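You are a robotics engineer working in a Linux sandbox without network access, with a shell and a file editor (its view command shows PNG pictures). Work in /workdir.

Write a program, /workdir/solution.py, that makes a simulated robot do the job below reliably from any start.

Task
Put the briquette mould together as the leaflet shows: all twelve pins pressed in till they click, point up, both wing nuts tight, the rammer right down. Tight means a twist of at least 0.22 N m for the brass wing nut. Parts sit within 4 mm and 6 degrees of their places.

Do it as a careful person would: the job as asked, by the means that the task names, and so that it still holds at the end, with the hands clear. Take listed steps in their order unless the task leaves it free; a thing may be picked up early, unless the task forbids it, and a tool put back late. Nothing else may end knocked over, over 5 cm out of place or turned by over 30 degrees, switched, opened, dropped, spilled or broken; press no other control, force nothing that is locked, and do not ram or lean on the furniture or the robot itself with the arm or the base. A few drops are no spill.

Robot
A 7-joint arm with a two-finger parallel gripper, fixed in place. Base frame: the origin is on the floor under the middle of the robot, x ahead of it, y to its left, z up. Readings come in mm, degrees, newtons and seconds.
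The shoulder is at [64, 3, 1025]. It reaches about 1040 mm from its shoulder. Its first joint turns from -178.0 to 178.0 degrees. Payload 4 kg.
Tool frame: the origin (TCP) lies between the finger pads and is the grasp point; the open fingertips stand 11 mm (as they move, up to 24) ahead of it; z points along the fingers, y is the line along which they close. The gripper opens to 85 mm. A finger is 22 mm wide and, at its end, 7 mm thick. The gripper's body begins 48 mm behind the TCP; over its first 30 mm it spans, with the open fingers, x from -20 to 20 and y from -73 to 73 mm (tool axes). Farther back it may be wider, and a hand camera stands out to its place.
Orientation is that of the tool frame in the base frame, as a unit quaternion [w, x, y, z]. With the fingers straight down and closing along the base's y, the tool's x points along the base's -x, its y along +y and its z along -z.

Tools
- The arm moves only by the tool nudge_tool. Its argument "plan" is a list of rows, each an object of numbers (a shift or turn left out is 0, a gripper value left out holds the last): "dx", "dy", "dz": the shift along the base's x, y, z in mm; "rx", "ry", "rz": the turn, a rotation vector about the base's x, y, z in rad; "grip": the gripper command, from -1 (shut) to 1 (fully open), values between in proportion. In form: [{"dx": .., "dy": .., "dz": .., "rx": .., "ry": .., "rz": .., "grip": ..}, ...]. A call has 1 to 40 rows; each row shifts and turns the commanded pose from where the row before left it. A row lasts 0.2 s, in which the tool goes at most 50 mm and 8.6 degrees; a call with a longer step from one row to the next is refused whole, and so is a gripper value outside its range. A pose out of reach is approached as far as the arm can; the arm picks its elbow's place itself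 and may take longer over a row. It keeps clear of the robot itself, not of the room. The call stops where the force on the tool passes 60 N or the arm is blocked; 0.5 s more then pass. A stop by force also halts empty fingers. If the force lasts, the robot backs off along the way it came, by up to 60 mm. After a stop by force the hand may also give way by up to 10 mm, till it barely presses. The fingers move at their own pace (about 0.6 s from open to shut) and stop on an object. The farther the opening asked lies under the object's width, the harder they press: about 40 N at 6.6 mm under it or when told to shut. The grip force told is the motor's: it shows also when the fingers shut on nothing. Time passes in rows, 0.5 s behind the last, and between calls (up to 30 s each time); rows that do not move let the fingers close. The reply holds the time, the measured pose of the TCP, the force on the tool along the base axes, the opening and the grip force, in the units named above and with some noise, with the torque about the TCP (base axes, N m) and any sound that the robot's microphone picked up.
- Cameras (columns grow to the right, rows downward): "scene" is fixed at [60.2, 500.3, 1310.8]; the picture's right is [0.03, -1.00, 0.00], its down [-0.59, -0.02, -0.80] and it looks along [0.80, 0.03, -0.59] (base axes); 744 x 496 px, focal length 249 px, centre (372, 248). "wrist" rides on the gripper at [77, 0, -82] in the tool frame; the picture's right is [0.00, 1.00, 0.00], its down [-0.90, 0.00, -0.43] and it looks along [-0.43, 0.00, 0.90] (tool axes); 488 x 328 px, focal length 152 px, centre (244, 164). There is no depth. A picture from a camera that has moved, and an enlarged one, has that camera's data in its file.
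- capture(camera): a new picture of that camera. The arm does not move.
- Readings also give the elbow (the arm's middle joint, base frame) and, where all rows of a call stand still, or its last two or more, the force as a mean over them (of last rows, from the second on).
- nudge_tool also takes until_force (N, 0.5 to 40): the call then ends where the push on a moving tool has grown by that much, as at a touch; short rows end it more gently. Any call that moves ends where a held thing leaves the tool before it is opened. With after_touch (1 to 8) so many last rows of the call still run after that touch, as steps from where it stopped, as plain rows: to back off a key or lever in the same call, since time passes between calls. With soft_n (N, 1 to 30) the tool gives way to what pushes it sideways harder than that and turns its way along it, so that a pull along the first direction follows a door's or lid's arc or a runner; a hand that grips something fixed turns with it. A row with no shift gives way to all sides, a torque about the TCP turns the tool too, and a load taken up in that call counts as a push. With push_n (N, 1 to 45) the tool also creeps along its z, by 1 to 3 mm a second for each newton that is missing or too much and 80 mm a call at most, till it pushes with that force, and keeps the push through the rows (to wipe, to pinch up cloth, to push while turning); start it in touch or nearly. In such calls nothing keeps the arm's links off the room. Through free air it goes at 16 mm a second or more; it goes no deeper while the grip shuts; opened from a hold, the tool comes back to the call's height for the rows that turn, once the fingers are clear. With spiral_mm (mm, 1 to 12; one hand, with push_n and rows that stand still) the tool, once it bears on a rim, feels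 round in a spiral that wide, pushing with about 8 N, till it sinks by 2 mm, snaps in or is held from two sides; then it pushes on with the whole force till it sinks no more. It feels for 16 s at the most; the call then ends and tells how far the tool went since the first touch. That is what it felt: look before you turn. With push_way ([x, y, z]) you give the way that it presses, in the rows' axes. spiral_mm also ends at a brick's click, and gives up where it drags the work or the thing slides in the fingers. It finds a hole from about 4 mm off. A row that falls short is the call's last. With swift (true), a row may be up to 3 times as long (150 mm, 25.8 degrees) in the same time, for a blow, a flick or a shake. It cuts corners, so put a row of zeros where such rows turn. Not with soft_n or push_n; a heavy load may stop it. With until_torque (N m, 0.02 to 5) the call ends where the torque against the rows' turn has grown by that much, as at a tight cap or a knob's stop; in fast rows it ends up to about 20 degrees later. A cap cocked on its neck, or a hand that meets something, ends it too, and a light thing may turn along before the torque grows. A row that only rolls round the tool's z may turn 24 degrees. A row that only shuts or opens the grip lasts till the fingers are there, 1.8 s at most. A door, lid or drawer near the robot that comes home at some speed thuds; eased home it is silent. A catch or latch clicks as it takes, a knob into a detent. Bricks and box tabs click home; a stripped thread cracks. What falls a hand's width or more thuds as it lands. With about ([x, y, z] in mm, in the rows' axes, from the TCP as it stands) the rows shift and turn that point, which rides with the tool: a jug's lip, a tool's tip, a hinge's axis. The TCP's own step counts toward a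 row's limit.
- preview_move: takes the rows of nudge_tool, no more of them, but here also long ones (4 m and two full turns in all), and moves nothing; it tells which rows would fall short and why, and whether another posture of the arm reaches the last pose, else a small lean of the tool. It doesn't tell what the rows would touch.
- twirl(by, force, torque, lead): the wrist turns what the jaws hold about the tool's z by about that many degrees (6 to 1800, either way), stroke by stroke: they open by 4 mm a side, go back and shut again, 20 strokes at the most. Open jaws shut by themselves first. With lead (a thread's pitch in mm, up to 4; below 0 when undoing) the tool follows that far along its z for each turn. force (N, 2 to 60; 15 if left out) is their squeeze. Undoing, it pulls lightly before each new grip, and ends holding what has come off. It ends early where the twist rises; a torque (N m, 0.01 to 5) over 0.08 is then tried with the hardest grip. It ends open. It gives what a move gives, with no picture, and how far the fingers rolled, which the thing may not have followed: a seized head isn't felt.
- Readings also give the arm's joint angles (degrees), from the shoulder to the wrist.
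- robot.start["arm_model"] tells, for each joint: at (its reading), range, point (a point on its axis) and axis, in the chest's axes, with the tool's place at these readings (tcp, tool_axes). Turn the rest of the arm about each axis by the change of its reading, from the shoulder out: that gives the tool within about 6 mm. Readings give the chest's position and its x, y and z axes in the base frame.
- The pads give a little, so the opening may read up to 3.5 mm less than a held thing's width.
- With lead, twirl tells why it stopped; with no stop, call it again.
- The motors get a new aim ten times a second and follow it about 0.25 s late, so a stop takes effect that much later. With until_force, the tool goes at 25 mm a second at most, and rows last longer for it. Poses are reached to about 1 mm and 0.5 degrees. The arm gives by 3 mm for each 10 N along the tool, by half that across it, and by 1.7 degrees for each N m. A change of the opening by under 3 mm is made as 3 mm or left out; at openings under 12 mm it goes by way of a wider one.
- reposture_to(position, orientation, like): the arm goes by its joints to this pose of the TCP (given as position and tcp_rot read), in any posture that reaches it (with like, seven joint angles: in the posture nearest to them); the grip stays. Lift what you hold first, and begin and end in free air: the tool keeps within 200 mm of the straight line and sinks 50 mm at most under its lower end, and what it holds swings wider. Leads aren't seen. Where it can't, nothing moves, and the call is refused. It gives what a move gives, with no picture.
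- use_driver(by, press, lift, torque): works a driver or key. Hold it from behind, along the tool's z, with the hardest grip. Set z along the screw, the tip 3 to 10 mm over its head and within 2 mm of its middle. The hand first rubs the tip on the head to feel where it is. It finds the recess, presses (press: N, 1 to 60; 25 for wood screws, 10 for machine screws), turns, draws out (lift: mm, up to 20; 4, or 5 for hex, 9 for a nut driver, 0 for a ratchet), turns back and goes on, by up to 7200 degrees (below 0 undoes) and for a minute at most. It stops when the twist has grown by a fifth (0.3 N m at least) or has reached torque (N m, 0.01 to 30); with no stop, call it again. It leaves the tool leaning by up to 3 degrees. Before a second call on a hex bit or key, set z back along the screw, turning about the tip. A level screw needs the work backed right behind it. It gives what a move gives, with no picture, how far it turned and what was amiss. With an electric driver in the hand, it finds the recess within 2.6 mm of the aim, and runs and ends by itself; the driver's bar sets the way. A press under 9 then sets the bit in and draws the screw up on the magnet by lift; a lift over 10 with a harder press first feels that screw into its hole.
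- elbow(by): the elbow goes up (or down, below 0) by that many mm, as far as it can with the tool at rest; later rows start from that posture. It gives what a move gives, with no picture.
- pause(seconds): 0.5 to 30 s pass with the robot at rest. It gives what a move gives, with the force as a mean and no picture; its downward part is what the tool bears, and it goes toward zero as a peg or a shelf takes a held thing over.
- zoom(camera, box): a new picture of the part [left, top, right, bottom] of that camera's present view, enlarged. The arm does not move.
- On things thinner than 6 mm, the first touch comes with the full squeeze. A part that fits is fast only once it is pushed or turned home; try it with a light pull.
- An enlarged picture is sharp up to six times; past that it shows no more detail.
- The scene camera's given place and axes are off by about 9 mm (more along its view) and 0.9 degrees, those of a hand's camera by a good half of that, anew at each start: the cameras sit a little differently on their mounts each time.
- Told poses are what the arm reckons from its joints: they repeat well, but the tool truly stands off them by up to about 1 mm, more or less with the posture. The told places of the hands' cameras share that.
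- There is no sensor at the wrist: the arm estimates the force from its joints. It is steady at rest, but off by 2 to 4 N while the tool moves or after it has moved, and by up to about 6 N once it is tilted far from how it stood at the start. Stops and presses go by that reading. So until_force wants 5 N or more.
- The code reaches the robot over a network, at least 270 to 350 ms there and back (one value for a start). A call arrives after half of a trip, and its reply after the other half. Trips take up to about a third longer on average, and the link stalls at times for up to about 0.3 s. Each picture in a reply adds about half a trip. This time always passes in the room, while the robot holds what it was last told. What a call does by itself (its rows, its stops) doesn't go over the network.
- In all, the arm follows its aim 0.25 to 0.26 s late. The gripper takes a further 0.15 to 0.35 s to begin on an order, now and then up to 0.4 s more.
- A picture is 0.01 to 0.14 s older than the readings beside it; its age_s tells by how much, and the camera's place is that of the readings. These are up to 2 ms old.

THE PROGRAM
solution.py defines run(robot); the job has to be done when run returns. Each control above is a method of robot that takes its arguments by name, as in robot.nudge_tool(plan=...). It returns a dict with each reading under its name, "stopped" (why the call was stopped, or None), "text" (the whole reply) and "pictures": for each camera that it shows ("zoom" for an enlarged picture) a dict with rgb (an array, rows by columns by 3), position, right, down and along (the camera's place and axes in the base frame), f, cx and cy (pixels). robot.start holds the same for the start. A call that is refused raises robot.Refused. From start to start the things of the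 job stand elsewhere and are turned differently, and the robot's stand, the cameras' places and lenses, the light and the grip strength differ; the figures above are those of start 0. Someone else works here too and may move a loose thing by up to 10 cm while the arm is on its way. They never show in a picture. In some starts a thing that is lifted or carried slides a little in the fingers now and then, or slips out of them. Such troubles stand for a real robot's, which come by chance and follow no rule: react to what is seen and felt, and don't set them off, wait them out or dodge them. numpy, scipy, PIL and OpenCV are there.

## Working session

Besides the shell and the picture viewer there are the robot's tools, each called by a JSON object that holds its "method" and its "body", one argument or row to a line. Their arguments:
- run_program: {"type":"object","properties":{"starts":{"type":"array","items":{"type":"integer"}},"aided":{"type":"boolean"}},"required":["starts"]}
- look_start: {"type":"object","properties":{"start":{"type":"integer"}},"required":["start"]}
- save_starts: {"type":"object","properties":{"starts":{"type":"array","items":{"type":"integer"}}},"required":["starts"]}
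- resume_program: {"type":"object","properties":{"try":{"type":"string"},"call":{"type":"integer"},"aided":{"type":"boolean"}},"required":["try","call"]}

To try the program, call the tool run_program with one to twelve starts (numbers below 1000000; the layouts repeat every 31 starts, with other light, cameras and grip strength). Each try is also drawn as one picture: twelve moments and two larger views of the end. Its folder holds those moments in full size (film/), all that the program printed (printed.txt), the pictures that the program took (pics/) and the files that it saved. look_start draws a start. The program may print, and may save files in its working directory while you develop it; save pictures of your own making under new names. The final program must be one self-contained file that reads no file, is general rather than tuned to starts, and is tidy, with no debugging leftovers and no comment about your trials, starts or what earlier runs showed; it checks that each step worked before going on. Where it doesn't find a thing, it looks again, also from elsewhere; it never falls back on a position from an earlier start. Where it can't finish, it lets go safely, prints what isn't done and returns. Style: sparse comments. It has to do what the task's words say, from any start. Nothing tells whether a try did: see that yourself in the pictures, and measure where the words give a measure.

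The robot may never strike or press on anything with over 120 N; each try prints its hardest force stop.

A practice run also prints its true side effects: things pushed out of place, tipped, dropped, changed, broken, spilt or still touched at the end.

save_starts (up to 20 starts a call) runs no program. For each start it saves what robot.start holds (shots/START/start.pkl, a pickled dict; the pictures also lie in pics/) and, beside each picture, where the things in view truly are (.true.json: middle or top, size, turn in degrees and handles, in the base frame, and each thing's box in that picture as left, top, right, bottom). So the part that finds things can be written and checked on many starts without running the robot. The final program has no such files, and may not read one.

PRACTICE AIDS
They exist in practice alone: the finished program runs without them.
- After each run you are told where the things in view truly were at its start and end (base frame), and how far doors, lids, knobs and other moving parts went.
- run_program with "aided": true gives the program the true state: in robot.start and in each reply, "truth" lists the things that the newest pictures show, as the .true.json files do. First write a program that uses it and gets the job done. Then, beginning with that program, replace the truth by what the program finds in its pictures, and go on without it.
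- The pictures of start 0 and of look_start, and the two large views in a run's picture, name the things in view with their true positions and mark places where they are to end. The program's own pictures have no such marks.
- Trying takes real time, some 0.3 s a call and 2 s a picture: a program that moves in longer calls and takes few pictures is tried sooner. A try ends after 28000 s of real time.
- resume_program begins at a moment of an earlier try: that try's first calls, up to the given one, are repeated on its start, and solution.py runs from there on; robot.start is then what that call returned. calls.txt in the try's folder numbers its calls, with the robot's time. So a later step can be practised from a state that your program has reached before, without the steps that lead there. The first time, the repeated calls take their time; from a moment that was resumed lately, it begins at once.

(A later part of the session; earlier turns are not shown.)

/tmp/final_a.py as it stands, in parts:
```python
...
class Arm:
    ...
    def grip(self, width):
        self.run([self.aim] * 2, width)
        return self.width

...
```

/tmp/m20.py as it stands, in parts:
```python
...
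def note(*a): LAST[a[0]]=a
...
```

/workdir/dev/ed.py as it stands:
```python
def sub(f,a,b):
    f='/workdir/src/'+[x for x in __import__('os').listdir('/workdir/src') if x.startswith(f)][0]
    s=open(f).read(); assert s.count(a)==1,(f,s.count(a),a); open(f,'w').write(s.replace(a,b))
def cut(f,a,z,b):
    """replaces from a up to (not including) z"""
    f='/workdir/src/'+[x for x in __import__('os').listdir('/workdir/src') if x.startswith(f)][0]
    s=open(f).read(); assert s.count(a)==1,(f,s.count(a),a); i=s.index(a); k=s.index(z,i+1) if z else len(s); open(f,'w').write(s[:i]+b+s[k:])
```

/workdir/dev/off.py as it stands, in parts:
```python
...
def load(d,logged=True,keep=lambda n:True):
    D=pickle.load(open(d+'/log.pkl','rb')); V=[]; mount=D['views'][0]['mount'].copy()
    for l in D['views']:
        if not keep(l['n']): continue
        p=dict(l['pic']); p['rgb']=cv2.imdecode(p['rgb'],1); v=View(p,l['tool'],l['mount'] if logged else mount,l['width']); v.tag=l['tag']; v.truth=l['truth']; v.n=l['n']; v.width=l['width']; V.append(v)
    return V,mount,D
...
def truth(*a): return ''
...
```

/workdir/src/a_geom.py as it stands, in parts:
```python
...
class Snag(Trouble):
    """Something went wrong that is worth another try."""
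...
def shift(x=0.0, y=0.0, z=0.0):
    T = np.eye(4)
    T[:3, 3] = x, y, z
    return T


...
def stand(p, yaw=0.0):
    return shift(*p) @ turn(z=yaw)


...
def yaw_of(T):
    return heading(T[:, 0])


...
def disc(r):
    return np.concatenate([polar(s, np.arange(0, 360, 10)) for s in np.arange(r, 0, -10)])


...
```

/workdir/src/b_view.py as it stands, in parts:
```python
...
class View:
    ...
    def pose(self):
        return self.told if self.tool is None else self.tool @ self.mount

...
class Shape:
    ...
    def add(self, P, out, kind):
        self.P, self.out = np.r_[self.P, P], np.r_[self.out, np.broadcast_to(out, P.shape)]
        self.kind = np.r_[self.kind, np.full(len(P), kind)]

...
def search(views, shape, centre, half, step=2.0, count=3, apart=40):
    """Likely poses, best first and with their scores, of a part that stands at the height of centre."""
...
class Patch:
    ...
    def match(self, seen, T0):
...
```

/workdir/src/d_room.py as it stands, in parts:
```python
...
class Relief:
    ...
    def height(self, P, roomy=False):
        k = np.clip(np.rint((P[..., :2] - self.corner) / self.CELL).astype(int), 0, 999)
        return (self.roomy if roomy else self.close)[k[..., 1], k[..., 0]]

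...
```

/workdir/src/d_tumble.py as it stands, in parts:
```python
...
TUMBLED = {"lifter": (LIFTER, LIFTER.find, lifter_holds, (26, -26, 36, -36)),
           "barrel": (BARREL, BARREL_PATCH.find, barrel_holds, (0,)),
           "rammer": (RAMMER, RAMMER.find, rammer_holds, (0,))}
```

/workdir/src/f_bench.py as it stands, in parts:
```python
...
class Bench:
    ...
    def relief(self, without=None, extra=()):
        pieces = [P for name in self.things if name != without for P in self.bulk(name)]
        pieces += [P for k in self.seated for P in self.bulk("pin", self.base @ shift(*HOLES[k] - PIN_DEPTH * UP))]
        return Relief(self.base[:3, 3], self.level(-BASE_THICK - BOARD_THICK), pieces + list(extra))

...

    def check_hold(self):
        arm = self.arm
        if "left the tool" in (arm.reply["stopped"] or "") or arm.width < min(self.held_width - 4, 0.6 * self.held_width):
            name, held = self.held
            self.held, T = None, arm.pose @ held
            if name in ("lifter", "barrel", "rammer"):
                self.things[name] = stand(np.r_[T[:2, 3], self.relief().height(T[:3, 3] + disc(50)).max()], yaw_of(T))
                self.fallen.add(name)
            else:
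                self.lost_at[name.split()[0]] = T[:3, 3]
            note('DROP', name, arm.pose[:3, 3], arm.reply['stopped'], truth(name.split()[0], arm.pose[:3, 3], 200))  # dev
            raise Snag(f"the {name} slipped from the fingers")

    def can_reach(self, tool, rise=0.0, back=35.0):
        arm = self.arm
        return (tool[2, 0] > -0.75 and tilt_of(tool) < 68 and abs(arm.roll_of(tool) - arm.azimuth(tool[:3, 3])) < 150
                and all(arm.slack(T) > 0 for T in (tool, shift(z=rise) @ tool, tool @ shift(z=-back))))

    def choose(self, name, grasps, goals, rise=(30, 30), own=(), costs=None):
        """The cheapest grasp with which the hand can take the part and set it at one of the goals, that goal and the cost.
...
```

View /workdir/runs/037_start67/film.png

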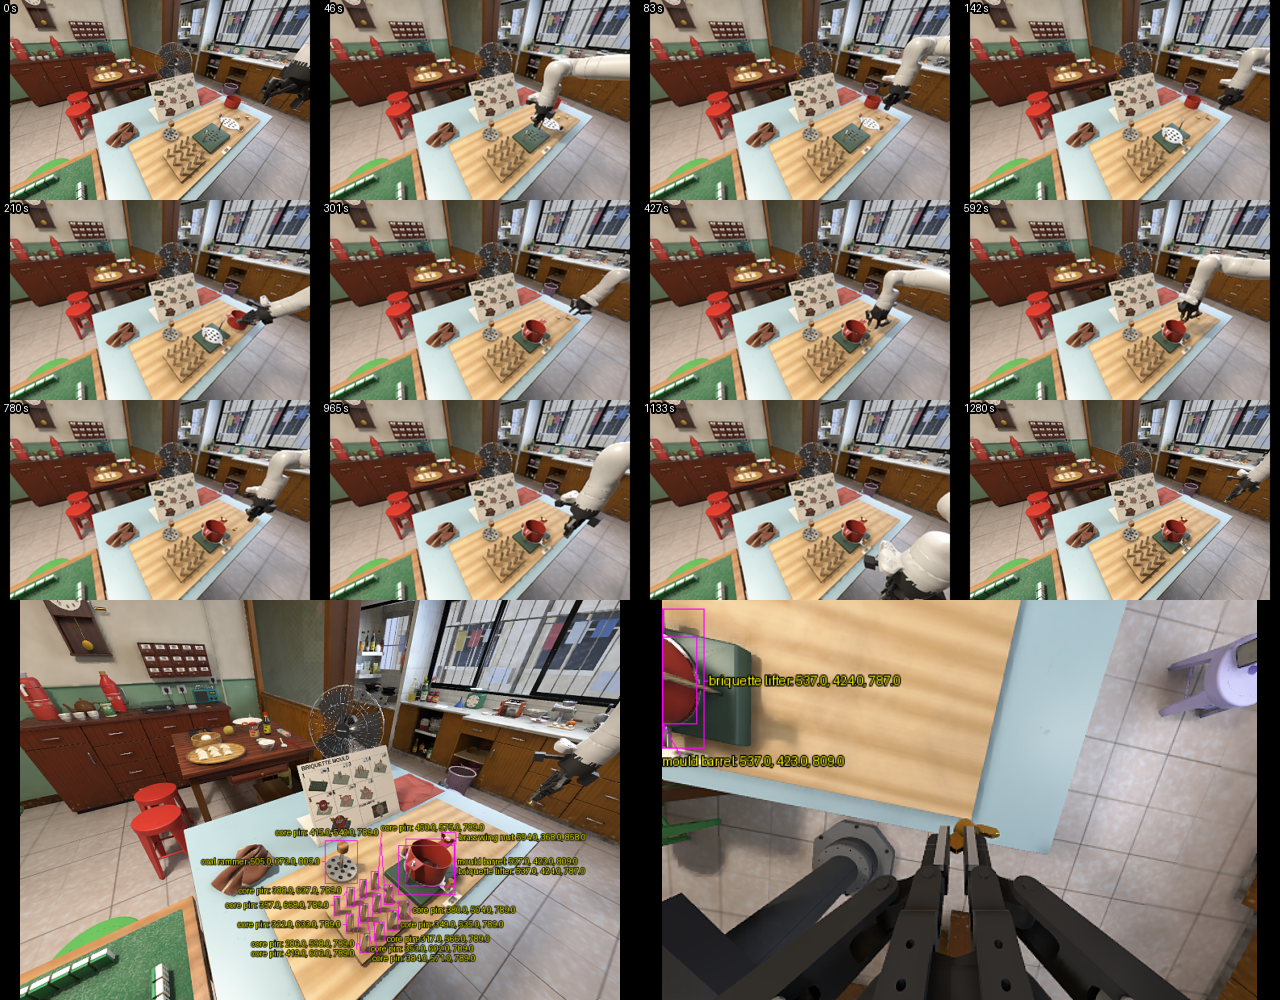

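```bash
cd /workdir; python - <<'EOF'
import pickle,numpy as np,glob,re
for d in ['runs/037_start67','runs/037_start65','runs/033_start41','runs/033_start46','runs/033_start34','runs/033_start42','runs/032_start37','runs/032_start47','runs/032_start33','runs/028_start18','runs/026_start3','runs/026_start8','runs/025_start1']:
    L=pickle.load(open(d+'/log.pkl','rb')); C={n:(name,kw,r) for n,name,kw,r in L['calls']}
    for l in open(d+'/notes.txt'):
        m=re.match(r'\[(\d+) \d+\] DROP (\w+)',l)
        if m:
            n=int(m[1]); print(d[5:],m[2],n,[C[k][2].get('gripper_width') for k in range(n-2,n+6) if k in C], str(C[n][2]['stopped'])[:40])
    w=[r['gripper_width'] for n,name,kw,r in L['calls'] if name=='nudge_tool' and kw['plan'][0].get('grip')==-1]
    print('    shut',np.unique(np.round([x for x in w if x<5],1)))
EOF
```

```text
037_start67 nut 170 [16.8, 28.8, 0.0, 0.0, 0.0, None, 0.0, None] None
037_start67 nut 186 [16.8, 28.8, 0.0, 0.0, 0.0, None, 0.0, None] None
037_start67 nut 313 [10.4, 22.1, 0.0, 0.0, 0.0, None, 0.0, None] None
037_start67 nut 345 [10.9, 28.5, 10.4, 10.4, 10.4, None, 10.4, None] None
    shut [0. 4.]
037_start65 nut 135 [10.5, 22.1, 0.0, 0.0, 0.0, 0.0, 0.0, None] None
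037_start65 nut 273 [16.8, 28.8, 0.0, 0.0, 0.0, None, 0.0, None] None
037_start65 nut 319 [10.5, 23.1, 0.0, 0.0, 0.0, 0.0, 0.0, None] None
    shut [0.  4.  4.4]
033_start41 pin 38 [11.6, 12.1, 0.0, 0.0, 0.0, None, 0.0, None] stopped in row 1: the held thing left th
033_start41 pin 85 [11.6, 11.6, 0.0, 0.0, 0.0, None, 0.0, None] stopped in row 17: the held thing left t
    shut [0.  4.1]
033_start46 pin 50 [11.7, 11.7, 0.0, 0.0, 0.0, None, 0.0, None] stopped in row 15: the held thing left t
    shut [0.  4.  4.4]
033_start34 pin 147 [25.6, 12.2, 0.0, 0.0, 0.0, None, 0.0, None] stopped in row 3: the held thing left th
    shut [0.  3.8 4.5]
033_start42 pin 87 [12.1, 12.1, 0.0, 0.0, 0.0, None, 0.0, None] stopped in row 11: the held thing left t
    shut [0.  4.  4.4]
032_start37 pin 167 [None, 0.0, 0.0, 0.0, 0.0, None, 0.0, None] None
    shut [0.]
032_start47 nut 381 [9.7, 9.7, 0.0, 0.0, 0.0, 0.0, 0.0, None] stopped in row 6: the force on the tool 
    shut [0.  4.3]
032_start33 pin 75 [11.5, 11.5, 0.0, 0.0, 0.0, None, 0.0, None] stopped in row 17: the held thing left t
    shut [0.  3.8 4.5]
028_start18 pin 130 [0.0, 0.0, 0.0, 0.0, 0.0, None, 0.0, None] None
    shut [0.]
026_start3 pin 73 [26.5, 11.6, 0.0, 0.0, 0.0, None, 0.0, None] stopped in row 2: the held thing left th
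026_start3 pin 178 [11.9, 11.9, 0.0, 0.0, 0.0, None, 0.0, None] stopped in row 21: the held thing left t
026_start3 rammer 635 [33.5, None, 0.0, 0.0, 0.0, None, 0.0, None] stopped in row 7: the held thing left th
    shut [0.  4.1 4.3]
026_start8 pin 121 [25.9, 12.2, 0.0, 0.0, 0.0, None, 0.0, None] stopped in row 3: the held thing left th
026_start8 rammer 760 [33.9, None, 0.0, 0.0, 0.0, None, 0.0, None] stopped in row 9: the held thing left th
    shut [0.  3.8 4.5]
025_start1 rammer 563 [33.6, None, 0.0, 0.0, 0.0, None, 0.0, None] stopped in row 6: the held thing left th
025_start1 rammer 577 [56.4, 33.6, 0.0, 0.0, 0.0, None, 0.0, None] stopped in row 4: the held thing left th
    shut [0.  4.  4.8]
```

```bash
cd /workdir; python - <<'EOF'
exec(open('/workdir/dev/ed.py').read())
cut('f_','''    def check_hold(self):''','''    def can_reach(''','''    def check_hold(self):
        """Gives up the move if the part has left the fingers, or only hangs at their tips."""
        arm, (name, held) = self.arm, self.held
        if "left the tool" not in (arm.reply["stopped"] or "") and arm.width > max(min(self.held_width - 4, 0.6 * self.held_width), 1):
            return
        note('DROP', name, arm.pose[:3, 3], arm.reply['stopped'], truth(name.split()[0], arm.pose[:3, 3], 200))  # dev
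        T = arm.pose @ held
        if arm.grip(0) > 1:
            self.held, self.held_width = (name, inv(arm.pose) @ shift(z=-15) @ T), arm.width
            raise Snag(f"the {name} slid in the fingers")
        self.held = None
        if name in TUMBLED:
            self.things[name] = stand(np.r_[T[:2, 3], self.relief().height(T[:3, 3] + disc(50)).max()], yaw_of(T))
            self.fallen.add(name)
        else:
            self.lost_at[name.split()[0]] = T[:3, 3]
        raise Snag(f"the {name} slipped from the fingers")

''')
EOF
cat src/a_geom.py src/b_view.py
```

```text
"""Assembles the briquette mould: pins, lifter, barrel, wing nuts, rammer. Units: mm, degrees, N."""
from contextlib import suppress
from functools import lru_cache

import cv2
import numpy as np
from numpy.linalg import inv, norm
from scipy import ndimage
from scipy.spatial import ConvexHull
from scipy.spatial.transform import Rotation

UP = np.array([0.0, 0.0, 1.0])


class Trouble(Exception):
    """A step could not be done."""


class Snag(Trouble):
    """Something went wrong that is worth another try."""


# ---------------------------------------------------------------- poses (4 x 4)

def shift(x=0.0, y=0.0, z=0.0):
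    T = np.eye(4)
    T[:3, 3] = x, y, z
    return T


def turn(x=0.0, y=0.0, z=0.0):
    T = np.eye(4)
    T[:3, :3] = Rotation.from_rotvec([x, y, z], degrees=True).as_matrix()
    return T


def stand(p, yaw=0.0):
    return shift(*p) @ turn(z=yaw)


def down(p, yaw, tilt=0.0):
    """Tool pointing down, its x toward yaw, leaning so that it points that way by tilt."""
    return stand(p, yaw) @ turn(y=-tilt) @ turn(x=180)


def facing(p, eye):
    """A pose at p with its z toward the eye."""
    T = shift(*p)
    T[:3, :3] = Rotation.align_vectors([eye - p], [UP])[0].as_matrix()
    return T


def apply(T, P):
    return np.asarray(P, float) @ T[:3, :3].T + T[:3, 3]


def moved(T, x):
    """T shifted by x[:3] and turned by x[3:] about its own origin, in the outer axes."""
    M = turn(*x[3:6]) @ T
    M[:3, 3] = T[:3, 3] + x[:3]
    return M


def between(A, B):
    return np.r_[B[:3, 3] - A[:3, 3], Rotation.from_matrix(B[:3, :3] @ A[:3, :3].T).as_rotvec(degrees=True)]


def heading(v):
    return float(np.degrees(np.arctan2(v[1], v[0])))


def yaw_of(T):
    return heading(T[:, 0])


def lean_of(T):
    return float(np.degrees(np.arccos(np.clip(T[2, 2], -1, 1))))


def wrap(a, period=360.0):
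    return (a + period / 2) % period - period / 2


def polar(r, a, z=0.0):
    a = np.radians(a)
    return np.stack(np.broadcast_arrays(r * np.cos(a), r * np.sin(a), z), -1)


def gap(a, b):
    return norm(np.asarray(a)[..., :2] - np.asarray(b)[..., :2], axis=-1)


def foot_of(points):
    return np.r_[points[:, :2].mean(0), points[:, 2].min()]


def box(xs, ys, zs):
    return np.array([[x, y, z] for x in xs for y in ys for z in zs], float)


def drum(r, z0, z1, at=(0, 0), step=18):
    return np.concatenate([polar(r, np.arange(0, 360, step), z) for z in (z0, z1)]) + np.r_[at[:2], 0]


def disc(r):
    return np.concatenate([polar(s, np.arange(0, 360, 10)) for s in np.arange(r, 0, -10)])


def tip_ahead(width):
    """How far the fingertips stand ahead of the TCP at this opening."""
    return float(np.sqrt(57.15 ** 2 - (width / 2 - 4.9) ** 2) - 32.5)


# ---------------------------------------------------------------- pictures

class View:
    """A picture with its camera's pose. A wrist picture follows the shared mount, which gets calibrated."""

    def __init__(self, pic, tool=None, mount=None, width=85.0):
        self.rgb = cv2.GaussianBlur(pic["rgb"].astype(np.float32), (0, 0), 0.7)
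        self.f, self.centre = pic["f"], np.array([pic["cx"], pic["cy"]]) - 0.5
        self.told = shift(*pic["position"])
        self.told[:3, :3] = Rotation.from_matrix(np.array([pic["right"], pic["down"], pic["along"]]).T).as_matrix()
        self.tool, self.mount = tool, mount
        self.free = np.ones(self.rgb.shape[:2], np.float32)
        if tool is not None:
            self.hide_fingers(width)

    @property
    def pose(self):
        return self.told if self.tool is None else self.tool @ self.mount

    @property
    def eye(self):
        return self.pose[:3, 3]

    def project(self, P, pose=None):
        T = self.pose if pose is None else pose
        c = (np.asarray(P, float) - T[:3, 3]) @ T[:3, :3]
        return self.f * c[..., :2] / np.maximum(c[..., 2:], 1.0) + self.centre

    def on_plane(self, uv, z):
        T = self.pose
        uv = np.asarray(uv, float)
        d = np.concatenate([(uv - self.centre) / self.f, np.ones_like(uv[..., :1])], -1) @ T[:3, :3].T
        return T[:3, 3] + d * (z - T[2, 3]) / np.minimum(d[..., 2:], -1e-3)

    def scale(self, p):
        return self.f / norm(self.eye - p)

    def hide(self, P):
        cv2.fillConvexPoly(self.free, cv2.convexHull(np.clip(self.project(P), -9e3, 9e3).astype(np.int32)), 0)

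    def hide_fingers(self, width):
        tip, w = tip_ahead(width), width / 2
        for s in (-1, 1):
            self.hide(apply(self.tool, box((-12.5, 12.5), (s * (w - 1.5), s * (w + 15)), (tip - 42, tip + 1.5))))
            self.hide(apply(self.tool, box((-21, 21), (s * (w - 2), s * (w + 34)), (tip - 52, tip - 36))))
            self.hide(apply(self.tool, np.r_[box((-21, 21), (s * (w - 2), s * (w + 34)), (tip - 50,)),
                                             box((-21, 21), (0, s * 72), (-65,))]))

    def sample(self, image, uv):
        uv = np.clip(uv, -9e3, 9e3).astype(np.float32)
        flat = uv.reshape(uv.shape[0], -1, 2)
        out = cv2.remap(image, flat[..., 0], flat[..., 1], cv2.INTER_LINEAR, borderMode=cv2.BORDER_CONSTANT)
        return out.reshape(uv.shape[:-1] + image.shape[2:])

    def plan(self, plane, half, step):
        """The picture redrawn square on to the plane of that pose: colours, validity, places."""
        g, centre = np.arange(-half, half + step / 2, step), plane[:3, 3]
        P = apply(plane, np.stack(np.broadcast_arrays(g[None, :], g[:, None], 0.0), -1))
        uv = self.project(P)
        blur = 0.4 * step * self.scale(centre)
        rgb = cv2.GaussianBlur(self.rgb, (0, 0), blur) if blur > 0.7 else self.rgb
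        return self.sample(rgb, uv), self.sample(self.free, uv) > 0.99, P


def greenness(rgb):
    return (rgb[..., 1] - rgb[..., 0]) / 300


def redness(rgb):
    return (rgb[..., 0] - 2 * rgb[..., 1] + rgb[..., 2]) / (rgb[..., 0] + 30)


def steeliness(rgb):
    return (rgb[..., 2] - 0.9 * rgb[..., 1] + 0.18 * rgb[..., 0]) / (rgb[..., 1] + 25) / 2


def brassiness(rgb):
    return (rgb[..., 1] - rgb[..., 2]) / (np.maximum(rgb[..., 0], rgb[..., 1]) + 12)


class Shape:
    """Edges of a part as seen from above: points with the level direction that leads off the part."""
    TOP, FAR, NEAR, INNER = range(4)

    def __init__(self, tint=None, level=0.0, period=360):
        self.tint, self.level, self.period = tint, level, period
        self.P, self.out, self.kind, self.rods = np.zeros((0, 3)), np.zeros((0, 3)), np.zeros(0), []

    def add(self, P, out, kind):
        self.P, self.out = np.r_[self.P, P], np.r_[self.out, np.broadcast_to(out, P.shape)]
        self.kind = np.r_[self.kind, np.full(len(P), kind)]

    def ring(self, c, r, kind=TOP, hole=False, keep=None):
        out = polar(1.0, np.linspace(0, 360, int(np.clip(2.2 * r, 18, 110)), endpoint=False))
        if keep is not None:
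            out = out[keep(r * out)]
        self.add(np.asarray(c) + r * out, -out if hole else out, kind)

    def line(self, *corners, kind=TOP):
        """Straight edges that have the part on their left."""
        for a, b in zip(corners, corners[1:]):
            self.add(np.linspace(a, b, int(norm(b - a) / 3) + 2), np.cross(b - a, UP) / norm(b - a), kind)

    def rod(self, c, r, z0, z1, sides=True, taper=0.0):
        self.rods.append((np.asarray(c, float)[:2], r, z0, z1, sides, taper))

    def seen_from(self, eye):
        facing = ((eye - self.P) * self.out).sum(1) > 0
        keep = (self.kind == self.TOP) | ((self.kind == self.NEAR) == facing)
        P, out = self.P[keep], self.out[keep]
        along = np.cross(UP, out)
        for c, r, z0, z1, sides, taper in self.rods:
            cosine = (r - taper * (eye[2] - z0)) / max(gap(eye, c), 1e-6)
            if sides and abs(cosine) < 0.8:
                rise = np.linspace(1, z1 - z0 - 1, int((z1 - z0) / (1.2 if taper else 3)) + 1)[:, None]
                for s in (-1, 1):
                    o = np.tile(polar(1.0, heading(eye[:2] - c) + s * np.degrees(np.arccos(cosine))), (len(rise), 1))
                    P, out = np.r_[P, np.r_[c, z0] + (r - taper * rise) * o + rise * UP], np.r_[out, o]
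                    along = np.r_[along, UP - taper * o]
        clear = np.ones(len(P), bool)
        d = eye - P
        for c, r, z0, z1, _, taper in self.rods:
            r -= taper * (z1 - z0)
            t = ((c - P[:, :2]) * d[:, :2]).sum(1) / ((d[:, :2] ** 2).sum(1) + 1e-9)
            lo, hi = np.maximum((z0 - P[:, 2]) / d[:, 2], 0), (z1 - P[:, 2]) / d[:, 2]
            nearest = gap(P + np.clip(t, lo, hi)[:, None] * d, c)
            clear &= (hi < 1e-3) | (nearest > np.where(gap(P, c) > r + 0.1, r + 0.7, r - 0.1))
        return P[clear], along[clear], out[clear]


class Solid:
    """A part made of convex pieces, known by its outline from wherever it is seen."""

    def __init__(self, pieces, tint=None):
        self.pieces, self.tint, self.middle = pieces, tint, np.concatenate(pieces).mean(0)

    def seen_from(self, eye):
        ahead = (self.middle - eye) / norm(self.middle - eye)
        axes = np.linalg.svd(ahead[None])[2][1:]

        def flat(P):
            return (200 * (P - eye) @ axes.T / ((P - eye) @ ahead)[:, None]).astype(np.float32)
        hulls = [P[cv2.convexHull(flat(P), returnPoints=False)[:, 0]] for P in self.pieces]
        points, along = [], []
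        for hull in hulls:
            others = [flat(h) for h in hulls if h is not hull]
            for a, b in zip(hull, np.roll(hull, -1, 0)):
                n = min(int(norm(b - a) / 1.5 + 0.5), 16)
                P = a + np.outer(np.arange(n) + 0.5, b - a) / max(n, 1)
                for p, uv in zip(P, flat(P).tolist() if n else ()):
                    if all(cv2.pointPolygonTest(h, uv, True) < -0.6 for h in others):
                        points.append(p)
                        along.append((b - a) / norm(b - a))
        points, along = np.reshape(points, (-1, 3)), np.reshape(along, (-1, 3))
        out = np.cross(along, ahead)
        return points, along, out * np.sign((out * (points - self.middle)).sum(1))[:, None]


def find_edges(view, shape, T, span):
    """Looks across each edge of the shape, span mm either way: its points, their normals and finds in the picture."""
    P, along, out = shape.seen_from(apply(inv(T), view.eye))
    uv = view.project(apply(T, P))
    t = view.project(apply(T, P + along)) - uv
    t /= norm(t, axis=1)[:, None] + 1e-9
    n = t[:, ::-1] * [1, -1]
    n *= np.where(((view.project(apply(T, P + out)) - uv) * n).sum(1) < 0, -1, 1)[:, None]
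    reach = max(span * view.scale(T[:3, 3]), 2.0)
    s = np.arange(-int(reach) - 2, int(reach) + 3.0)
    grid = uv[:, None, None] + s[:, None, None] * n[:, None, None] + np.array([-1.5, 0, 1.5])[:, None] * t[:, None, None]
    if not len(P):
        return P, n, uv, np.zeros(0)
    ok = view.sample(view.free, grid).min((1, 2)) > 0.99
    line = view.sample(view.rgb, grid).mean(2)
    if shape.tint:
        line = shape.tint(line)
        step = np.maximum(line[:, :-2] - line[:, 2:], 0)
    else:
        step = norm(line[:, :-2] - line[:, 2:], axis=2) / (line[:, 1:-1].sum(2) + 90)
    s, rows = s[1:-1], np.arange(len(P))
    peak = (step[:, 1:-1] >= step[:, :-2]) & (step[:, 1:-1] >= step[:, 2:])
    k = 1 + np.argmax(peak * np.sqrt(step[:, 1:-1]) * np.exp(-0.5 * (s[1:-1] / reach) ** 2), 1)
    a, b, c = step[rows, k - 1], step[rows, k], step[rows, k + 1]
    at = s[k] + np.clip(0.5 * (a - c) / np.minimum(a - 2 * b + c, -1e-9), -0.5, 0.5)
    weight = np.clip(b / 0.025 - 0.4, 0, 1) * peak[rows, k - 1]
    return P[ok], n[ok], (uv + at[:, None] * n)[ok], weight[ok]


def edge_errors(view, found, T, pose=None):
    P, n, uv, _ = found
    return ((view.project(apply(T, P), pose) - uv) * n).sum(1) / view.scale(T[:3, 3])


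def descend(errors, weights, prior, x, width, rounds=4):
    """Robust least squares: errors(x) beyond width count for nothing, x is held to 0 within prior."""
    for _ in range(rounds):
        e = errors(x)
        J = np.stack([(errors(x + 0.01 * d) - e) / 0.01 for d in np.eye(len(x))], 1)
        w = weights * np.clip(1 - (e / width) ** 2, 0, 1) ** 2
        hold = 1.0 / np.asarray(prior, float) ** 2
        x = x - np.linalg.solve(J.T @ (w[:, None] * J) + np.diag(hold), J.T @ (w * e) + hold * x)
    return x


RESTING = (30, 30, 0.3, 0.1, 0.1, 30)
LEVEL = (30, 30, 10, 0.02, 0.02, 30)
FREE = (30, 30, 10, 10, 10, 30)


def fit(views, shape, T0, prior=RESTING, spans=(5, 3, 1.5, 1)):
    """The pose near T0 at which the shape's edges lie on the pictures', and the share of them that do."""
    x = np.zeros(6)
    for span in spans:
        found = [find_edges(v, shape, moved(T0, x), span) for v in views]
        weights = np.concatenate([f[3] for f in found])
        if len(weights) < 12:
            return T0, 0.0

        def errors(y):
            T = moved(T0, y)
            return np.concatenate([edge_errors(v, f, T) for v, f in zip(views, found)])
        x = descend(errors, weights, prior, x, 1.2 * span)
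    close = max(0.45, 0.7 / min(v.scale(T0[:3, 3]) for v in views))
    return moved(T0, x), float((weights * (abs(errors(x)) < close)).mean())


def best_of(fits):
    return max(fits, key=lambda found: found[1], default=(None, 0.0))


def edge_field(rgb, valid, tint):
    """Edge directions as complex numbers of length up to 1; without a tint their angle is doubled."""
    rgb = cv2.GaussianBlur(rgb, (0, 0), 0.8)
    image = tint(rgb)[..., None] if tint else rgb
    gy, gx = np.gradient(image, axis=(0, 1))
    if tint:
        field = -(gx + 1j * gy)[..., 0]
        field /= abs(field) + 0.012
    else:
        field = ((gx + 1j * gy) ** 2).sum(2) / (rgb.sum(2) + 90) ** 2
        field /= abs(field) + 0.012 ** 2
    return field * ndimage.binary_erosion(valid, iterations=3)


def peaks(score, apart, count):
    top = np.argwhere((score == ndimage.maximum_filter(score, apart)) & (score > 0))
    return [tuple(k) for k in top[np.argsort(-score[tuple(top.T)])[:count]]]


def correlate(field, at, out):
    """How well edges with the directions out, at the complex offsets at, match the field about each of its cells."""
    r = int(abs(at).max()) + 2
    kernel = np.zeros((2 * r + 1, 2 * r + 1), complex)
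    np.add.at(kernel, (np.rint(at.imag + r).astype(int), np.rint(at.real + r).astype(int)), out / len(at))
    return sum(cv2.filter2D(part(field).astype(np.float32), -1, part(kernel).astype(np.float32), borderType=cv2.BORDER_CONSTANT)
               for part in (np.real, np.imag))


def search(views, shape, centre, half, step=2.0, count=3, apart=40):
    """Likely poses, best first and with their scores, of a part that stands at the height of centre."""
    plans = [v.plan(shift(*centre + shape.level * UP), half, step) for v in views]
    field, P = np.mean([edge_field(rgb, valid, shape.tint) for rgb, valid, _ in plans], 0), plans[0][2]
    flat = (abs(shape.P[:, 2] - shape.level) < 1) & (shape.kind < shape.NEAR)
    at, out = shape.P[flat] @ [1, 1j, 0] / step, shape.out[flat] @ [1, 1j, 0]
    yaws = np.arange(0, shape.period, 5.0)
    scores = [correlate(field, at * w, (out * w) ** (1 if shape.tint else 2)) for w in np.exp(1j * np.radians(yaws))]
    best, which = np.max(scores, 0), np.argmax(scores, 0)
    return [(stand(P[k] - shape.level * UP, yaws[which[k]]), float(best[k])) for k in peaks(best, int(apart / step), count)]


class Patch:
    """Finds a solid, however it lies, by the outline of its colour.

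    colour(view, near) masks it, areas bound it in mm2, widths narrow the fit and lies are the (tip, roll) to start from."""

    def __init__(self, solid, middle, colour, areas, widths, lies):
        self.solid, self.middle, self.colour, self.areas, self.widths, self.lies = solid, middle, colour, areas, widths, lies

    def outline(self, view, near):
        """The patch nearest to that place, and the points of its outline."""
        scale, aim, mask = view.scale(near), view.project(near), self.colour(view, near)
        joined = ndimage.label(ndimage.binary_dilation(mask, iterations=int(scale) + 1))[0] * mask
        big = [k for k in range(1, joined.max() + 1) if self.areas[0] < (joined == k).sum() / scale ** 2 < self.areas[1]]
        if not big:
            return None
        mask = joined == min(big, key=lambda k: norm(np.array(ndimage.center_of_mass(joined == k))[::-1] - aim))
        size = 2 * int(1.2 * scale) + 1
        mask = cv2.morphologyEx(mask.astype(np.uint8), cv2.MORPH_CLOSE, cv2.getStructuringElement(cv2.MORPH_ELLIPSE, (size, size)))
        mask = ndimage.binary_fill_holes(mask).astype(np.uint8)
        edge = np.concatenate(cv2.findContours(mask, cv2.RETR_EXTERNAL, cv2.CHAIN_APPROX_NONE)[0])[:, 0]
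        edge = edge[cv2.erode(view.free, np.ones((5, 5)), borderValue=0)[edge[:, 1], edge[:, 0]] > 0]
        return (mask, edge[::len(edge) // 130 + 1].astype(float)) if len(edge) > 30 else None

    def hulls(self, view, T):
        return [cv2.convexHull(view.project(apply(T, P)).astype(np.float32))[:, 0] for P in self.solid.pieces]

    def errors(self, view, edge, T):
        distances = []
        for hull in self.hulls(view, T):
            side = np.roll(hull, -1, 0) - hull
            n = side[:, ::-1] * [1, -1] / (norm(side, axis=1)[:, None] + 1e-9)
            distances.append((edge @ n.T - (hull * n).sum(1)).max(1))
        return (np.min(distances, 0) + 0.5) / view.scale(T[:3, 3])

    def overlap(self, view, mask, T):
        drawn = np.zeros_like(mask)
        for hull in self.hulls(view, T):
            cv2.fillConvexPoly(drawn, np.clip(hull, -9e3, 9e3).astype(np.int32), 1)
        drawn[view.free == 0] = 0
        return np.count_nonzero(drawn & mask) / max(np.count_nonzero(drawn | mask), 1)

    def match(self, seen, T0):
        middle, x = T0 @ shift(*self.middle), np.zeros(6)

        def errors(y):
            T = moved(middle, y) @ shift(*-self.middle)
            return np.concatenate([self.errors(v, edge, T) for v, (_, edge) in seen])
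        for width in self.widths:
            x = descend(errors, 1.0, (30, 30, 30, 60, 60, 60), x, width, 3)
        return moved(middle, x) @ shift(*-self.middle)

    def fit(self, views, seen, near):
        A, rhs = 1e-4 * np.eye(3), 1e-4 * np.asarray(near)
        for v, (mask, _) in seen:
            ray = v.on_plane(ndimage.center_of_mass(mask)[::-1], near[2]) - v.eye
            across = np.eye(3) - np.outer(ray, ray) / (ray @ ray)
            A, rhs = A + across, rhs + across @ v.eye
        middle = np.linalg.solve(A, rhs)
        guesses = [stand(middle, yaw) @ turn(x=tip) @ turn(z=roll) @ shift(*-self.middle) for yaw in range(0, 360, 20) for tip, roll in self.lies]
        guesses.sort(key=lambda T: -sum(self.overlap(v, mask, T) for v, (mask, _) in seen))
        return best_of(fit(views, self.solid, self.match(seen, T), (5, 5, 5, 20, 20, 20), (2, 1.5, 1, 0.7)) for T in guesses[:7])

    def find(self, views, near):
        """The pose of the solid that the views show near that place, and the share of its edges that match."""
        seen, best = [(v, o) for v in views if (o := self.outline(v, near))], (None, 0.0)
        for some in [seen] + [seen[:k] + seen[k + 1:] for k in range(len(seen))]:
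            if len(some) > 1 and best[1] < 0.7:
                best = best_of([best, self.fit(views, some, near)])
        return best


def calibrate(views, shape, T0, mount):
    """Corrects the camera's mount, in place, so that all views agree on one pose of the shape."""
    told, x = mount.copy(), np.zeros(12)
    each = [fit([v], shape, T0, (30, 30, 10, 1, 1, 30), (9, 6, 4, 2.5, 1.5))[0] for v in views]
    for width in (30, 3, 1.5, 1, 0.7):
        found = [find_edges(v, shape, T, 1.2) for v, T in zip(views, each)]

        def errors(y):
            T, M = moved(T0, y[:6]), moved(told, y[6:])
            return np.concatenate([edge_errors(v, f, T, v.tool @ M) for v, f in zip(views, found)])
        weights = np.concatenate([f[3] for f in found])
        x = descend(errors, weights, (50, 50, 50, 0.05, 0.05, 30, 5, 5, 1, 1, 1, 1), x, width)
        if width < 30:
            mount[:] = moved(told, x[6:])
            each = [moved(T0, x[:6])] * len(views)
    return each[0], float((weights * (abs(errors(x)) < 0.6)).mean())
```

```bash
cd /workdir; sed -n 24,200p src/c_parts.py; cat src/d_nut.py src/d_tumble.py
```

```text
}


def warmth(rgb):
    return (rgb[..., 0] - rgb[..., 2]) / (rgb[..., 0] + rgb[..., 2] + 60)


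def board_shape():
    """Origin in the middle of the top face, x along it."""
    s = Shape(warmth)
    for z, kind in ((0, s.FAR), (-BOARD_THICK, s.NEAR)):
        s.line(*box((450,), (-170, 170), (z,)), *box((-450,), (170, -170), (z,)), np.array([450, -170, z]), kind=kind)
    return s


def base_shape(pins=(), barrel=False):
    """Origin in the middle of the top face, x through the studs."""
    s = Shape(greenness, level=-2.2, period=180)
    for k in pins:
        s.rod(HOLES[k], 7.0, 0, PIN_LENGTH - PIN_DEPTH, sides=False)
    if barrel:
        s.rod((0, 0), 57.0, 0, LIFTER_THICK + BARREL_HIGH, sides=False)
    for side in (0, 180):
        R = turn(z=side)
        s.rod(apply(R, [STUD_AT, 0, 0]), 4.5, 0, STUD_TOP, sides=False)
        for z, kind in ((-2.2, s.FAR), (-BASE_THICK, s.NEAR)):
            s.line(*apply(R, [[99.7, -59, z], [99.7, 59, z]]), kind=kind)
            s.line(*apply(R, [[94, 64.5, z], [-94, 64.5, z]]), kind=kind)
    return s


def lifter_shape():
    """Origin under the middle, y through the posts."""
    s = Shape(level=LIFTER_THICK, period=180)
    for c in HOLES:
        s.ring(c + LIFTER_THICK * UP, 6.5, hole=True)
    for z, kind in ((LIFTER_THICK, s.FAR), (0, s.NEAR)):
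        s.ring([0, 0, z], 58.8, kind, keep=lambda P: abs(P[:, 0]) > 15)
        for side in (0, 180):
            s.line(*apply(turn(z=side), [[12.9, 61, z], [12.9, 85.8, z], [-12.9, 85.8, z], [-12.9, 61, z]]), kind=kind)
    for y in (-POST_AT, POST_AT):
        s.rod((0, y), 7.6, LIFTER_THICK, POST_TOP)
        s.ring([0, y, POST_TOP - 1], 7.6, s.FAR)
    return s


def barrel_shape():
    """Origin under the middle, x through the ears."""
    s = Shape(redness, level=BARREL_HIGH, period=180)
    s.ring([0, 0, BARREL_HIGH], 54.7, s.FAR, keep=lambda P: abs(P[:, 1]) > 16)
    s.ring([0, 0, 0], 54.7, s.NEAR, keep=lambda P: abs(P[:, 1]) > 24)
    s.ring([0, 0, BARREL_HIGH], 52.1, s.INNER, hole=True)
    for side in (0, 180):
        R = turn(z=side)
        for z, kind in ((BARREL_HIGH, s.FAR), (BARREL_HIGH - 2.5, s.NEAR)):
            s.ring(apply(R, [STUD_AT, 0, z]), 5.1, kind, hole=True)
            s.line(*apply(R, [[57, -13.8, z], [92.9, -13.8, z], [92.9, 13.8, z], [57, 13.8, z]]), kind=kind)
    s.rod((0, 0), 54.7, 0, BARREL_HIGH - 3.5)
    return s


def rammer_shape():
    """Origin under the middle of its plate."""
    s = Shape(level=10.5, period=90)
    for c in HOLES:
        s.ring(c + 10.5 * UP, 6.4, hole=True)
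    s.ring([0, 0, 10.5], 49.8)
    s.ring([0, 0, 0], 49.8, s.NEAR)
    s.rod((0, 0), 5.0, 10.5, 89)
    s.rod((0, 0), 17.0, 90, 110)
    s.ring([0, 0, 111], 17.0, s.FAR)
    return s


# A wing nut: origin under its hub, z along the thread, x through the wings.
HUB_RADIUS, HUB_HIGH, WING_THICK = 8.3, 12.2, 3.7
WING = np.array([[7.0, 2.7], [13.8, 5.6], [20.6, 16.2], [18.8, 21.8], [12.3, 20.9], [7.0, 11.5]])
NUT_PIECES = [drum(HUB_RADIUS, 0, HUB_HIGH)] + [
    np.array([[s * x, y * WING_THICK / 2, z] for x, z in WING for y in (-1, 1)]) for s in (-1, 1)]
NUT_MIDDLE = np.array([0.0, 0.0, 11.0])
NUT_SPINE = np.array([[-17.0, 0, 15], [-9, 0, 9], [0, 0, 7], [9, 0, 9], [17, 0, 15]])
NUT = Solid(NUT_PIECES)
BULK["nut"] = NUT_PIECES


def nut_holds(points):
    """Ways to shut the fingers on a nut: the points that they would meet, the direction, and how far that is askew."""
    yield points[np.hypot(points[:, 0], points[:, 1]) < HUB_RADIUS + 0.1], np.array([0.0, 1.0, 0.0]), 0
    for askew in (0, -17, 17):
        yield points[points[:, 2] > HUB_HIGH + 1], polar(1.0, askew), abs(askew)
    for s in (-1, 1):
        along = np.array([0.517 * s, 0, 0.856])
        for askew in (0, -16, 16, -32, 32, -48, 48):
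            yield points[points @ along > 15], turn(*askew * along)[:3, :3] @ [0.856 * s, 0, -0.517], abs(askew)


def brass_spots(view):
    """Labels of the patches that are yellower than the wood, and the yellowness they were cut at."""
    b = brassiness(view.rgb) * (view.free > 0)
    warm = b[(b > 0.1) & (view.rgb[..., 0] > 1.15 * view.rgb[..., 1])]
    cut = max(np.median(warm) + 0.11, 0.3) if len(warm) > 0.1 * b.size else 0.33
    labels, _ = ndimage.label(ndimage.binary_closing(b > cut, iterations=1))
    return labels, b, cut


def with_glare(view, brass, scale):
    """Adds the small white patches that touch the brass."""
    pale = view.rgb.min(2)
    labels, count = ndimage.label((pale > 0.8 * view.rgb.max(2)) & (pale > 1.2 * np.median(pale)) & (view.free > 0))
    small = np.bincount(labels.ravel()) < 300 * scale ** 2
    touching = np.isin(np.arange(count + 1), labels[ndimage.binary_dilation(brass, iterations=3)])
    return brass | (small & touching)[labels]


def spot_nuts(view, z):
    """Places at the height z where the picture shows brass of a nut's size."""
    labels, b, cut = brass_spots(view)
    brass = with_glare(view, labels > 0, view.f / (view.eye[2] - z))
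    joined = ndimage.label(ndimage.binary_dilation(brass, iterations=2))[0] * brass
    found = []
    for k, part in enumerate(ndimage.find_objects(joined), 1):
        v, u = np.nonzero(joined[part] == k)
        uv = np.c_[u + part[1].start, v + part[0].start]
        p = view.on_plane(uv.mean(0), z)
        scale = view.scale(p)
        if 90 < len(uv) / scale ** 2 < 900 and np.ptp(uv, axis=0).max() / scale < 70 and b[uv[:, 1], uv[:, 0]].max() > cut + 0.1:
            found.append(p)
    return found


def brass(view, near):
    return with_glare(view, brass_spots(view)[0] > 0, view.scale(near))


NUT_PATCH = Patch(NUT, NUT_MIDDLE, brass, (70, 1200), (9, 4, 2, 1.2),
                  ((0, 0), (90, 0), (90, 30), (90, -30), (90, 65), (90, -65), (55, 0), (125, 0), (180, 0)))


# ---------------------------------------------------------------- parts that have tumbled

class Plate(Solid):
    """A solid whose first piece is a round plate with the twelve holes."""

    def __init__(self, radius, thick, period, flat, raised):
        super().__init__([drum(radius, 0, thick, step=9)] + flat + raised)
        self.radius, self.thick, self.period = radius, thick, period
        self.flat, self.raised = Solid(self.pieces[:-len(raised)]), Solid(raised)
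        self.holes, self.face = Shape(), Shape()
        for c in HOLES:
            self.holes.ring(c, 6.5, hole=True)
            self.face.ring(c, 6.5, hole=True)
        self.face.ring([0, 0, 0], radius)

    def seen_from(self, eye):
        parts, (P, along, out) = [super().seen_from(eye)], self.holes.seen_from(eye)
        if eye[2] > 0.3 * norm(eye):
            parts = [self.flat.seen_from(eye), self.raised.seen_from(eye), (P + self.thick * UP, along, out)]
        elif eye[2] < -0.3 * norm(eye):
            parts.append((P, along, out))
        return [np.concatenate(column) for column in zip(*parts)]

    def spot(self, view, place, half=130, step=2.0):
        """Likely poses of the face that is toward the camera, however it slants, best first."""
        plane = facing(place, view.eye)
        rgb, valid, P = view.plan(plane, half, step)
        field, out, found = edge_field(rgb, valid, None), polar(1.0, np.arange(0, 360, 6))[:, :2], []
        for size in 1.13 ** np.arange(-2, 4):
            for slant in np.arccos(0.86 ** np.arange(8)):
                for a in np.linspace(0, 180, int(22 * np.sin(slant) * np.tan(slant) ** 0.5) + 1, endpoint=False):
                    M = size * turn(*polar(np.degrees(slant), a))[:2, :2] / step
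                    normals = out @ inv(M) @ [1, 1j]
                    hole, rim = (correlate(field, r * out @ M.T @ [1, 1j], (normals / abs(normals)) ** 2) for r in (6.5, self.radius))
                    hole = np.pad(hole, 32)
                    for roll in range(0, 90, 9):
                        corners = 32 + np.rint(apply(turn(z=roll), HOLES)[:, :2] @ M.T).astype(int)
                        score = 3 * rim + sum(hole[v:v + len(rim), u:u + len(rim)] for u, v in corners)
                        k = np.unravel_index(score.argmax(), score.shape)
                        found.append((score[k], view.eye + (P[k] - view.eye) / size, np.degrees(slant), a, roll))
        chosen = []
        for _, p, slant, a, roll in sorted(found, key=lambda f: -f[0]):
            if len(chosen) < 8 and sum(norm(view.project(p) - view.project(T[:3, 3])) < 15 for T in chosen) < 4:
                sight = facing(apply(inv(plane), p), apply(inv(plane), view.eye))
                chosen += [plane @ sight @ turn(*polar(s * slant, a)) @ turn(z=roll) for s in (-1, 1)]
        return chosen

    def find(self, views, near):
        """The pose of the solid that the views show near that place, and the share of its edges that match."""
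        loose, faces = (20, 20, 20, 15, 15, 15), []
        for view in views:
            faces += [fit([view], self.face, T, loose, (4, 3, 2, 1.5, 1)) for T in self.spot(view, near)]
        sides = [turn(z=a) @ side for a in range(0, self.period, 90) for side in (shift(z=-self.thick), turn(x=180))]
        fits = [fit(views, self, T @ side, loose, (4, 3, 2, 1.5, 1)) for T, _ in sorted(faces, key=lambda f: -f[1])[:5] for side in sides]
        return max(fits, key=lambda f: (f[1] - 0.3) * sum(len(self.seen_from(apply(inv(f[0]), v.eye))[0]) for v in views))


LIFTER = Plate(58.8, LIFTER_THICK, 180, [box((-12.9, 12.9), (-85.8, 85.8), (0, LIFTER_THICK))],
               [drum(7.6, LIFTER_THICK, POST_TOP, (0, y)) for y in (-POST_AT, POST_AT)])
RAMMER = Plate(49.8, 10.5, 90, [], [drum(5, 10.5, 90), drum(17, 90, 112)])
BARREL = Solid([drum(54.7, 0, BARREL_HIGH, step=9), box((-92.9, 92.9), (-13.8, 13.8), (BARREL_HIGH - 2.5, BARREL_HIGH))], redness)
BARREL_PATCH = Patch(BARREL, 40 * UP, lambda view, near: (redness(view.rgb) > 0.25) & (view.free > 0), (2500, 40000), (27, 9, 4, 2, 1.2),
                     [(0, 0), (180, 0)] + [(tip, roll) for tip in (35, 65, 90, 115, 145) for roll in range(0, 180, 30)])



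def lifter_holds():
    """Grasps of the plate's rim by its faces, and of a tab from below."""
    rim = [Grasp(stand(polar(45, a, LIFTER_THICK / 2), a + skew) @ turn(y=-90) @ turn(z=90) @ shift(z=-tip_ahead(4)),
                 LIFTER_THICK, 22, abs(a) / 60 + abs(skew) / 40, 45)
           for a in range(-60, 61, 15) for skew in range(-45, 46, 15) if abs(a + skew) <= 60]
    tab = [Grasp(shift(y=POST_AT) @ turn(z=90) @ turn(y=tilt) @ shift(z=11 - tip_ahead(26)), 25.8, 38, 1) for tilt in (-30, -15, 0, 15)]
    return [g.at(turn(z=side)) for g in rim + tab for side in (0, 180)]


def barrel_holds():
    """Grasps of the wall at either end."""
    ears = Relief(np.zeros(2), -200, BULK["barrel"][1:])
    grasps = list(wall_grasps(range(0, 360, 15), (0, 20, 36, 48), (16, 11), 55))
    return [g for g in grasps if ears.clearance(g.tool, g.width, g.opening) > 1] + [g.at(shift(z=BARREL_HIGH) @ turn(x=180)) for g in grasps]


def rammer_holds():
    """Grasps of the rod."""
    return [Grasp(down(46 * UP, a, tilt) @ shift(z=9 - tip_ahead(10)), 10, 30, 0, 55) for a in range(0, 360, 20) for tilt in (50, 57, 64, 80, 100)]


# For each part: its solid, its finder, its grasps, and the leans from which it comes to stand when it is let go.
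TUMBLED = {"lifter": (LIFTER, LIFTER.find, lifter_holds, (26, -26, 36, -36)),
           "barrel": (BARREL, BARREL_PATCH.find, barrel_holds, (0,)),
           "rammer": (RAMMER, RAMMER.find, rammer_holds, (0,))}
```

```bash
cd /workdir; grep -h "\] board" runs/03[2-7]*/notes.txt | awk '{print $NF}' | sort -n | tr '\n' ' '; echo; grep -h "\] rack" runs/03[2-7]*/notes.txt | awk '{print $NF}' | sort -n | tr '\n' ' '; echo; grep -h "\] cal" runs/03[2-7]*/notes.txt | sed 's/.*l[0-9.]* \([0-9.]*\) .*/\1/' | sort -n | head -12| tr '\n' ' '; echo; grep -h "\] wrist" runs/03[2-7]*/notes.txt | awk '{print $NF}' | sort -n | head -12 | tr '\n' ' '; echo; grep -h "\] check" runs/03[2-7]*/notes.txt | awk '{print $NF, $4}' | sort -n | head -8 | tr '\n' ';'; echo
python - <<'EOF'
import re,glob,numpy as np
for f in sorted(glob.glob('runs/03[23]*/notes.txt')):
    S={};out=[]
    for l in open(f):
        m=re.search(r'\] survey (\w+) \[([^\]]*)\]',l)
        if m: S[m[1]]=np.array(m[2].split(),float)
        m=re.search(r'\] locate (\w+) \[[^\]]*\] \S+ \S+ \[([^\]]*)\] \S+ \S+ (\S+)',l)
        if m and m[1] in S: out.append((m[1][0],int(np.linalg.norm((np.array(m[2].split(),float)-S.pop(m[1]))[:2])),m[3]))
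    print(f[5:16],out,list(S))
EOF
```

```text
0.69 0.76 0.77 0.78 0.78 0.8 0.8 0.82 0.83 0.85 0.85 0.86 0.87 0.88 0.88 0.88 0.88 0.88 0.89 0.9 0.9 0.91 0.91 0.91 0.92 0.92 0.92 0.92 0.93 0.93 0.94 0.94 0.95 0.95 
0.51 0.54 0.54 0.56 0.56 0.57 0.58 0.58 0.58 0.58 0.58 0.58 0.58 0.59 0.59 0.59 0.59 0.6 0.6 0.6 0.6 0.6 0.61 0.61 0.62 0.62 0.63 0.63 0.63 0.63 0.63 0.63 0.64 0.66 
0.92 0.93 0.93 0.93 0.94 0.94 0.95 0.95 0.96 0.97 0.97 0.97 
1.0 1.0 1.0 1.0 1.0 1.0 1.0 1.0 1.0 1.0 1.0 1.0 
0.0 nut;0.01 nut;0.02 lifter;0.03 lifter;0.31 nut;0.32 nut;0.35 barrel;0.36 pin;
032_start31 [('l', 3, '0.88'), ('b', 2, '0.62'), ('r', 0, '0.51')] []
032_start33 [('l', 3, '0.84'), ('b', 1, '0.84'), ('r', 0, '0.65')] []
032_start35 [('l', 3, '0.86'), ('b', 2, '0.78'), ('r', 0, '0.72')] []
032_start37 [] ['barrel', 'rammer', 'lifter']
032_start39 [('l', 5, '0.68'), ('b', 2, '0.8'), ('r', 0, '0.54')] []
032_start41 [] ['barrel', 'rammer', 'lifter']
032_start43 [('l', 1, '0.86'), ('b', 2, '0.7'), ('r', 0, '0.71')] []
032_start45 [('l', 8, '0.27'), ('b', 1, '0.82'), ('r', 1, '0.7')] []
032_start47 [('l', 3, '0.87'), ('b', 1, '0.82'), ('r', 1, '0.43')] []
032_start49 [('l', 3, '0.89'), ('b', 2, '0.49'), ('r', 0, '0.49')] []
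033_start32 [('l', 2, '0.88'), ('b', 1, '0.94'), ('r', 0, '0.78')] []
033_start34 [('l', 0, '0.89'), ('b', 1, '0.93'), ('r', 0, '0.84')] []
033_start36 [('l', 3, '0.9'), ('b', 2, '0.89'), ('r', 0, '0.04')] []
033_start37 [('l', 3, '0.85'), ('b', 1, '0.84'), ('r', 0, '0.66')] []
033_start38 [('l', 3, '0.87'), ('b', 1, '0.76'), ('r', 0, '0.69')] []
033_start40 [('l', 3, '0.88'), ('b', 0, '0.92'), ('r', 1, '0.79')] []
033_start41 [('l', 1, '0.89'), ('b', 1, '0.82'), ('r', 1, '0.4')] []
033_start42 [('l', 3, '0.88'), ('b', 0, '0.89'), ('r', 1, '0.86')] []
033_start44 [('l', 3, '0.88'), ('b', 1, '0.89'), ('r', 0, '0.76')] []
033_start46 [('l', 0, '0.91'), ('b', 1, '0.92'), ('r', 0, '0.86')] []
```

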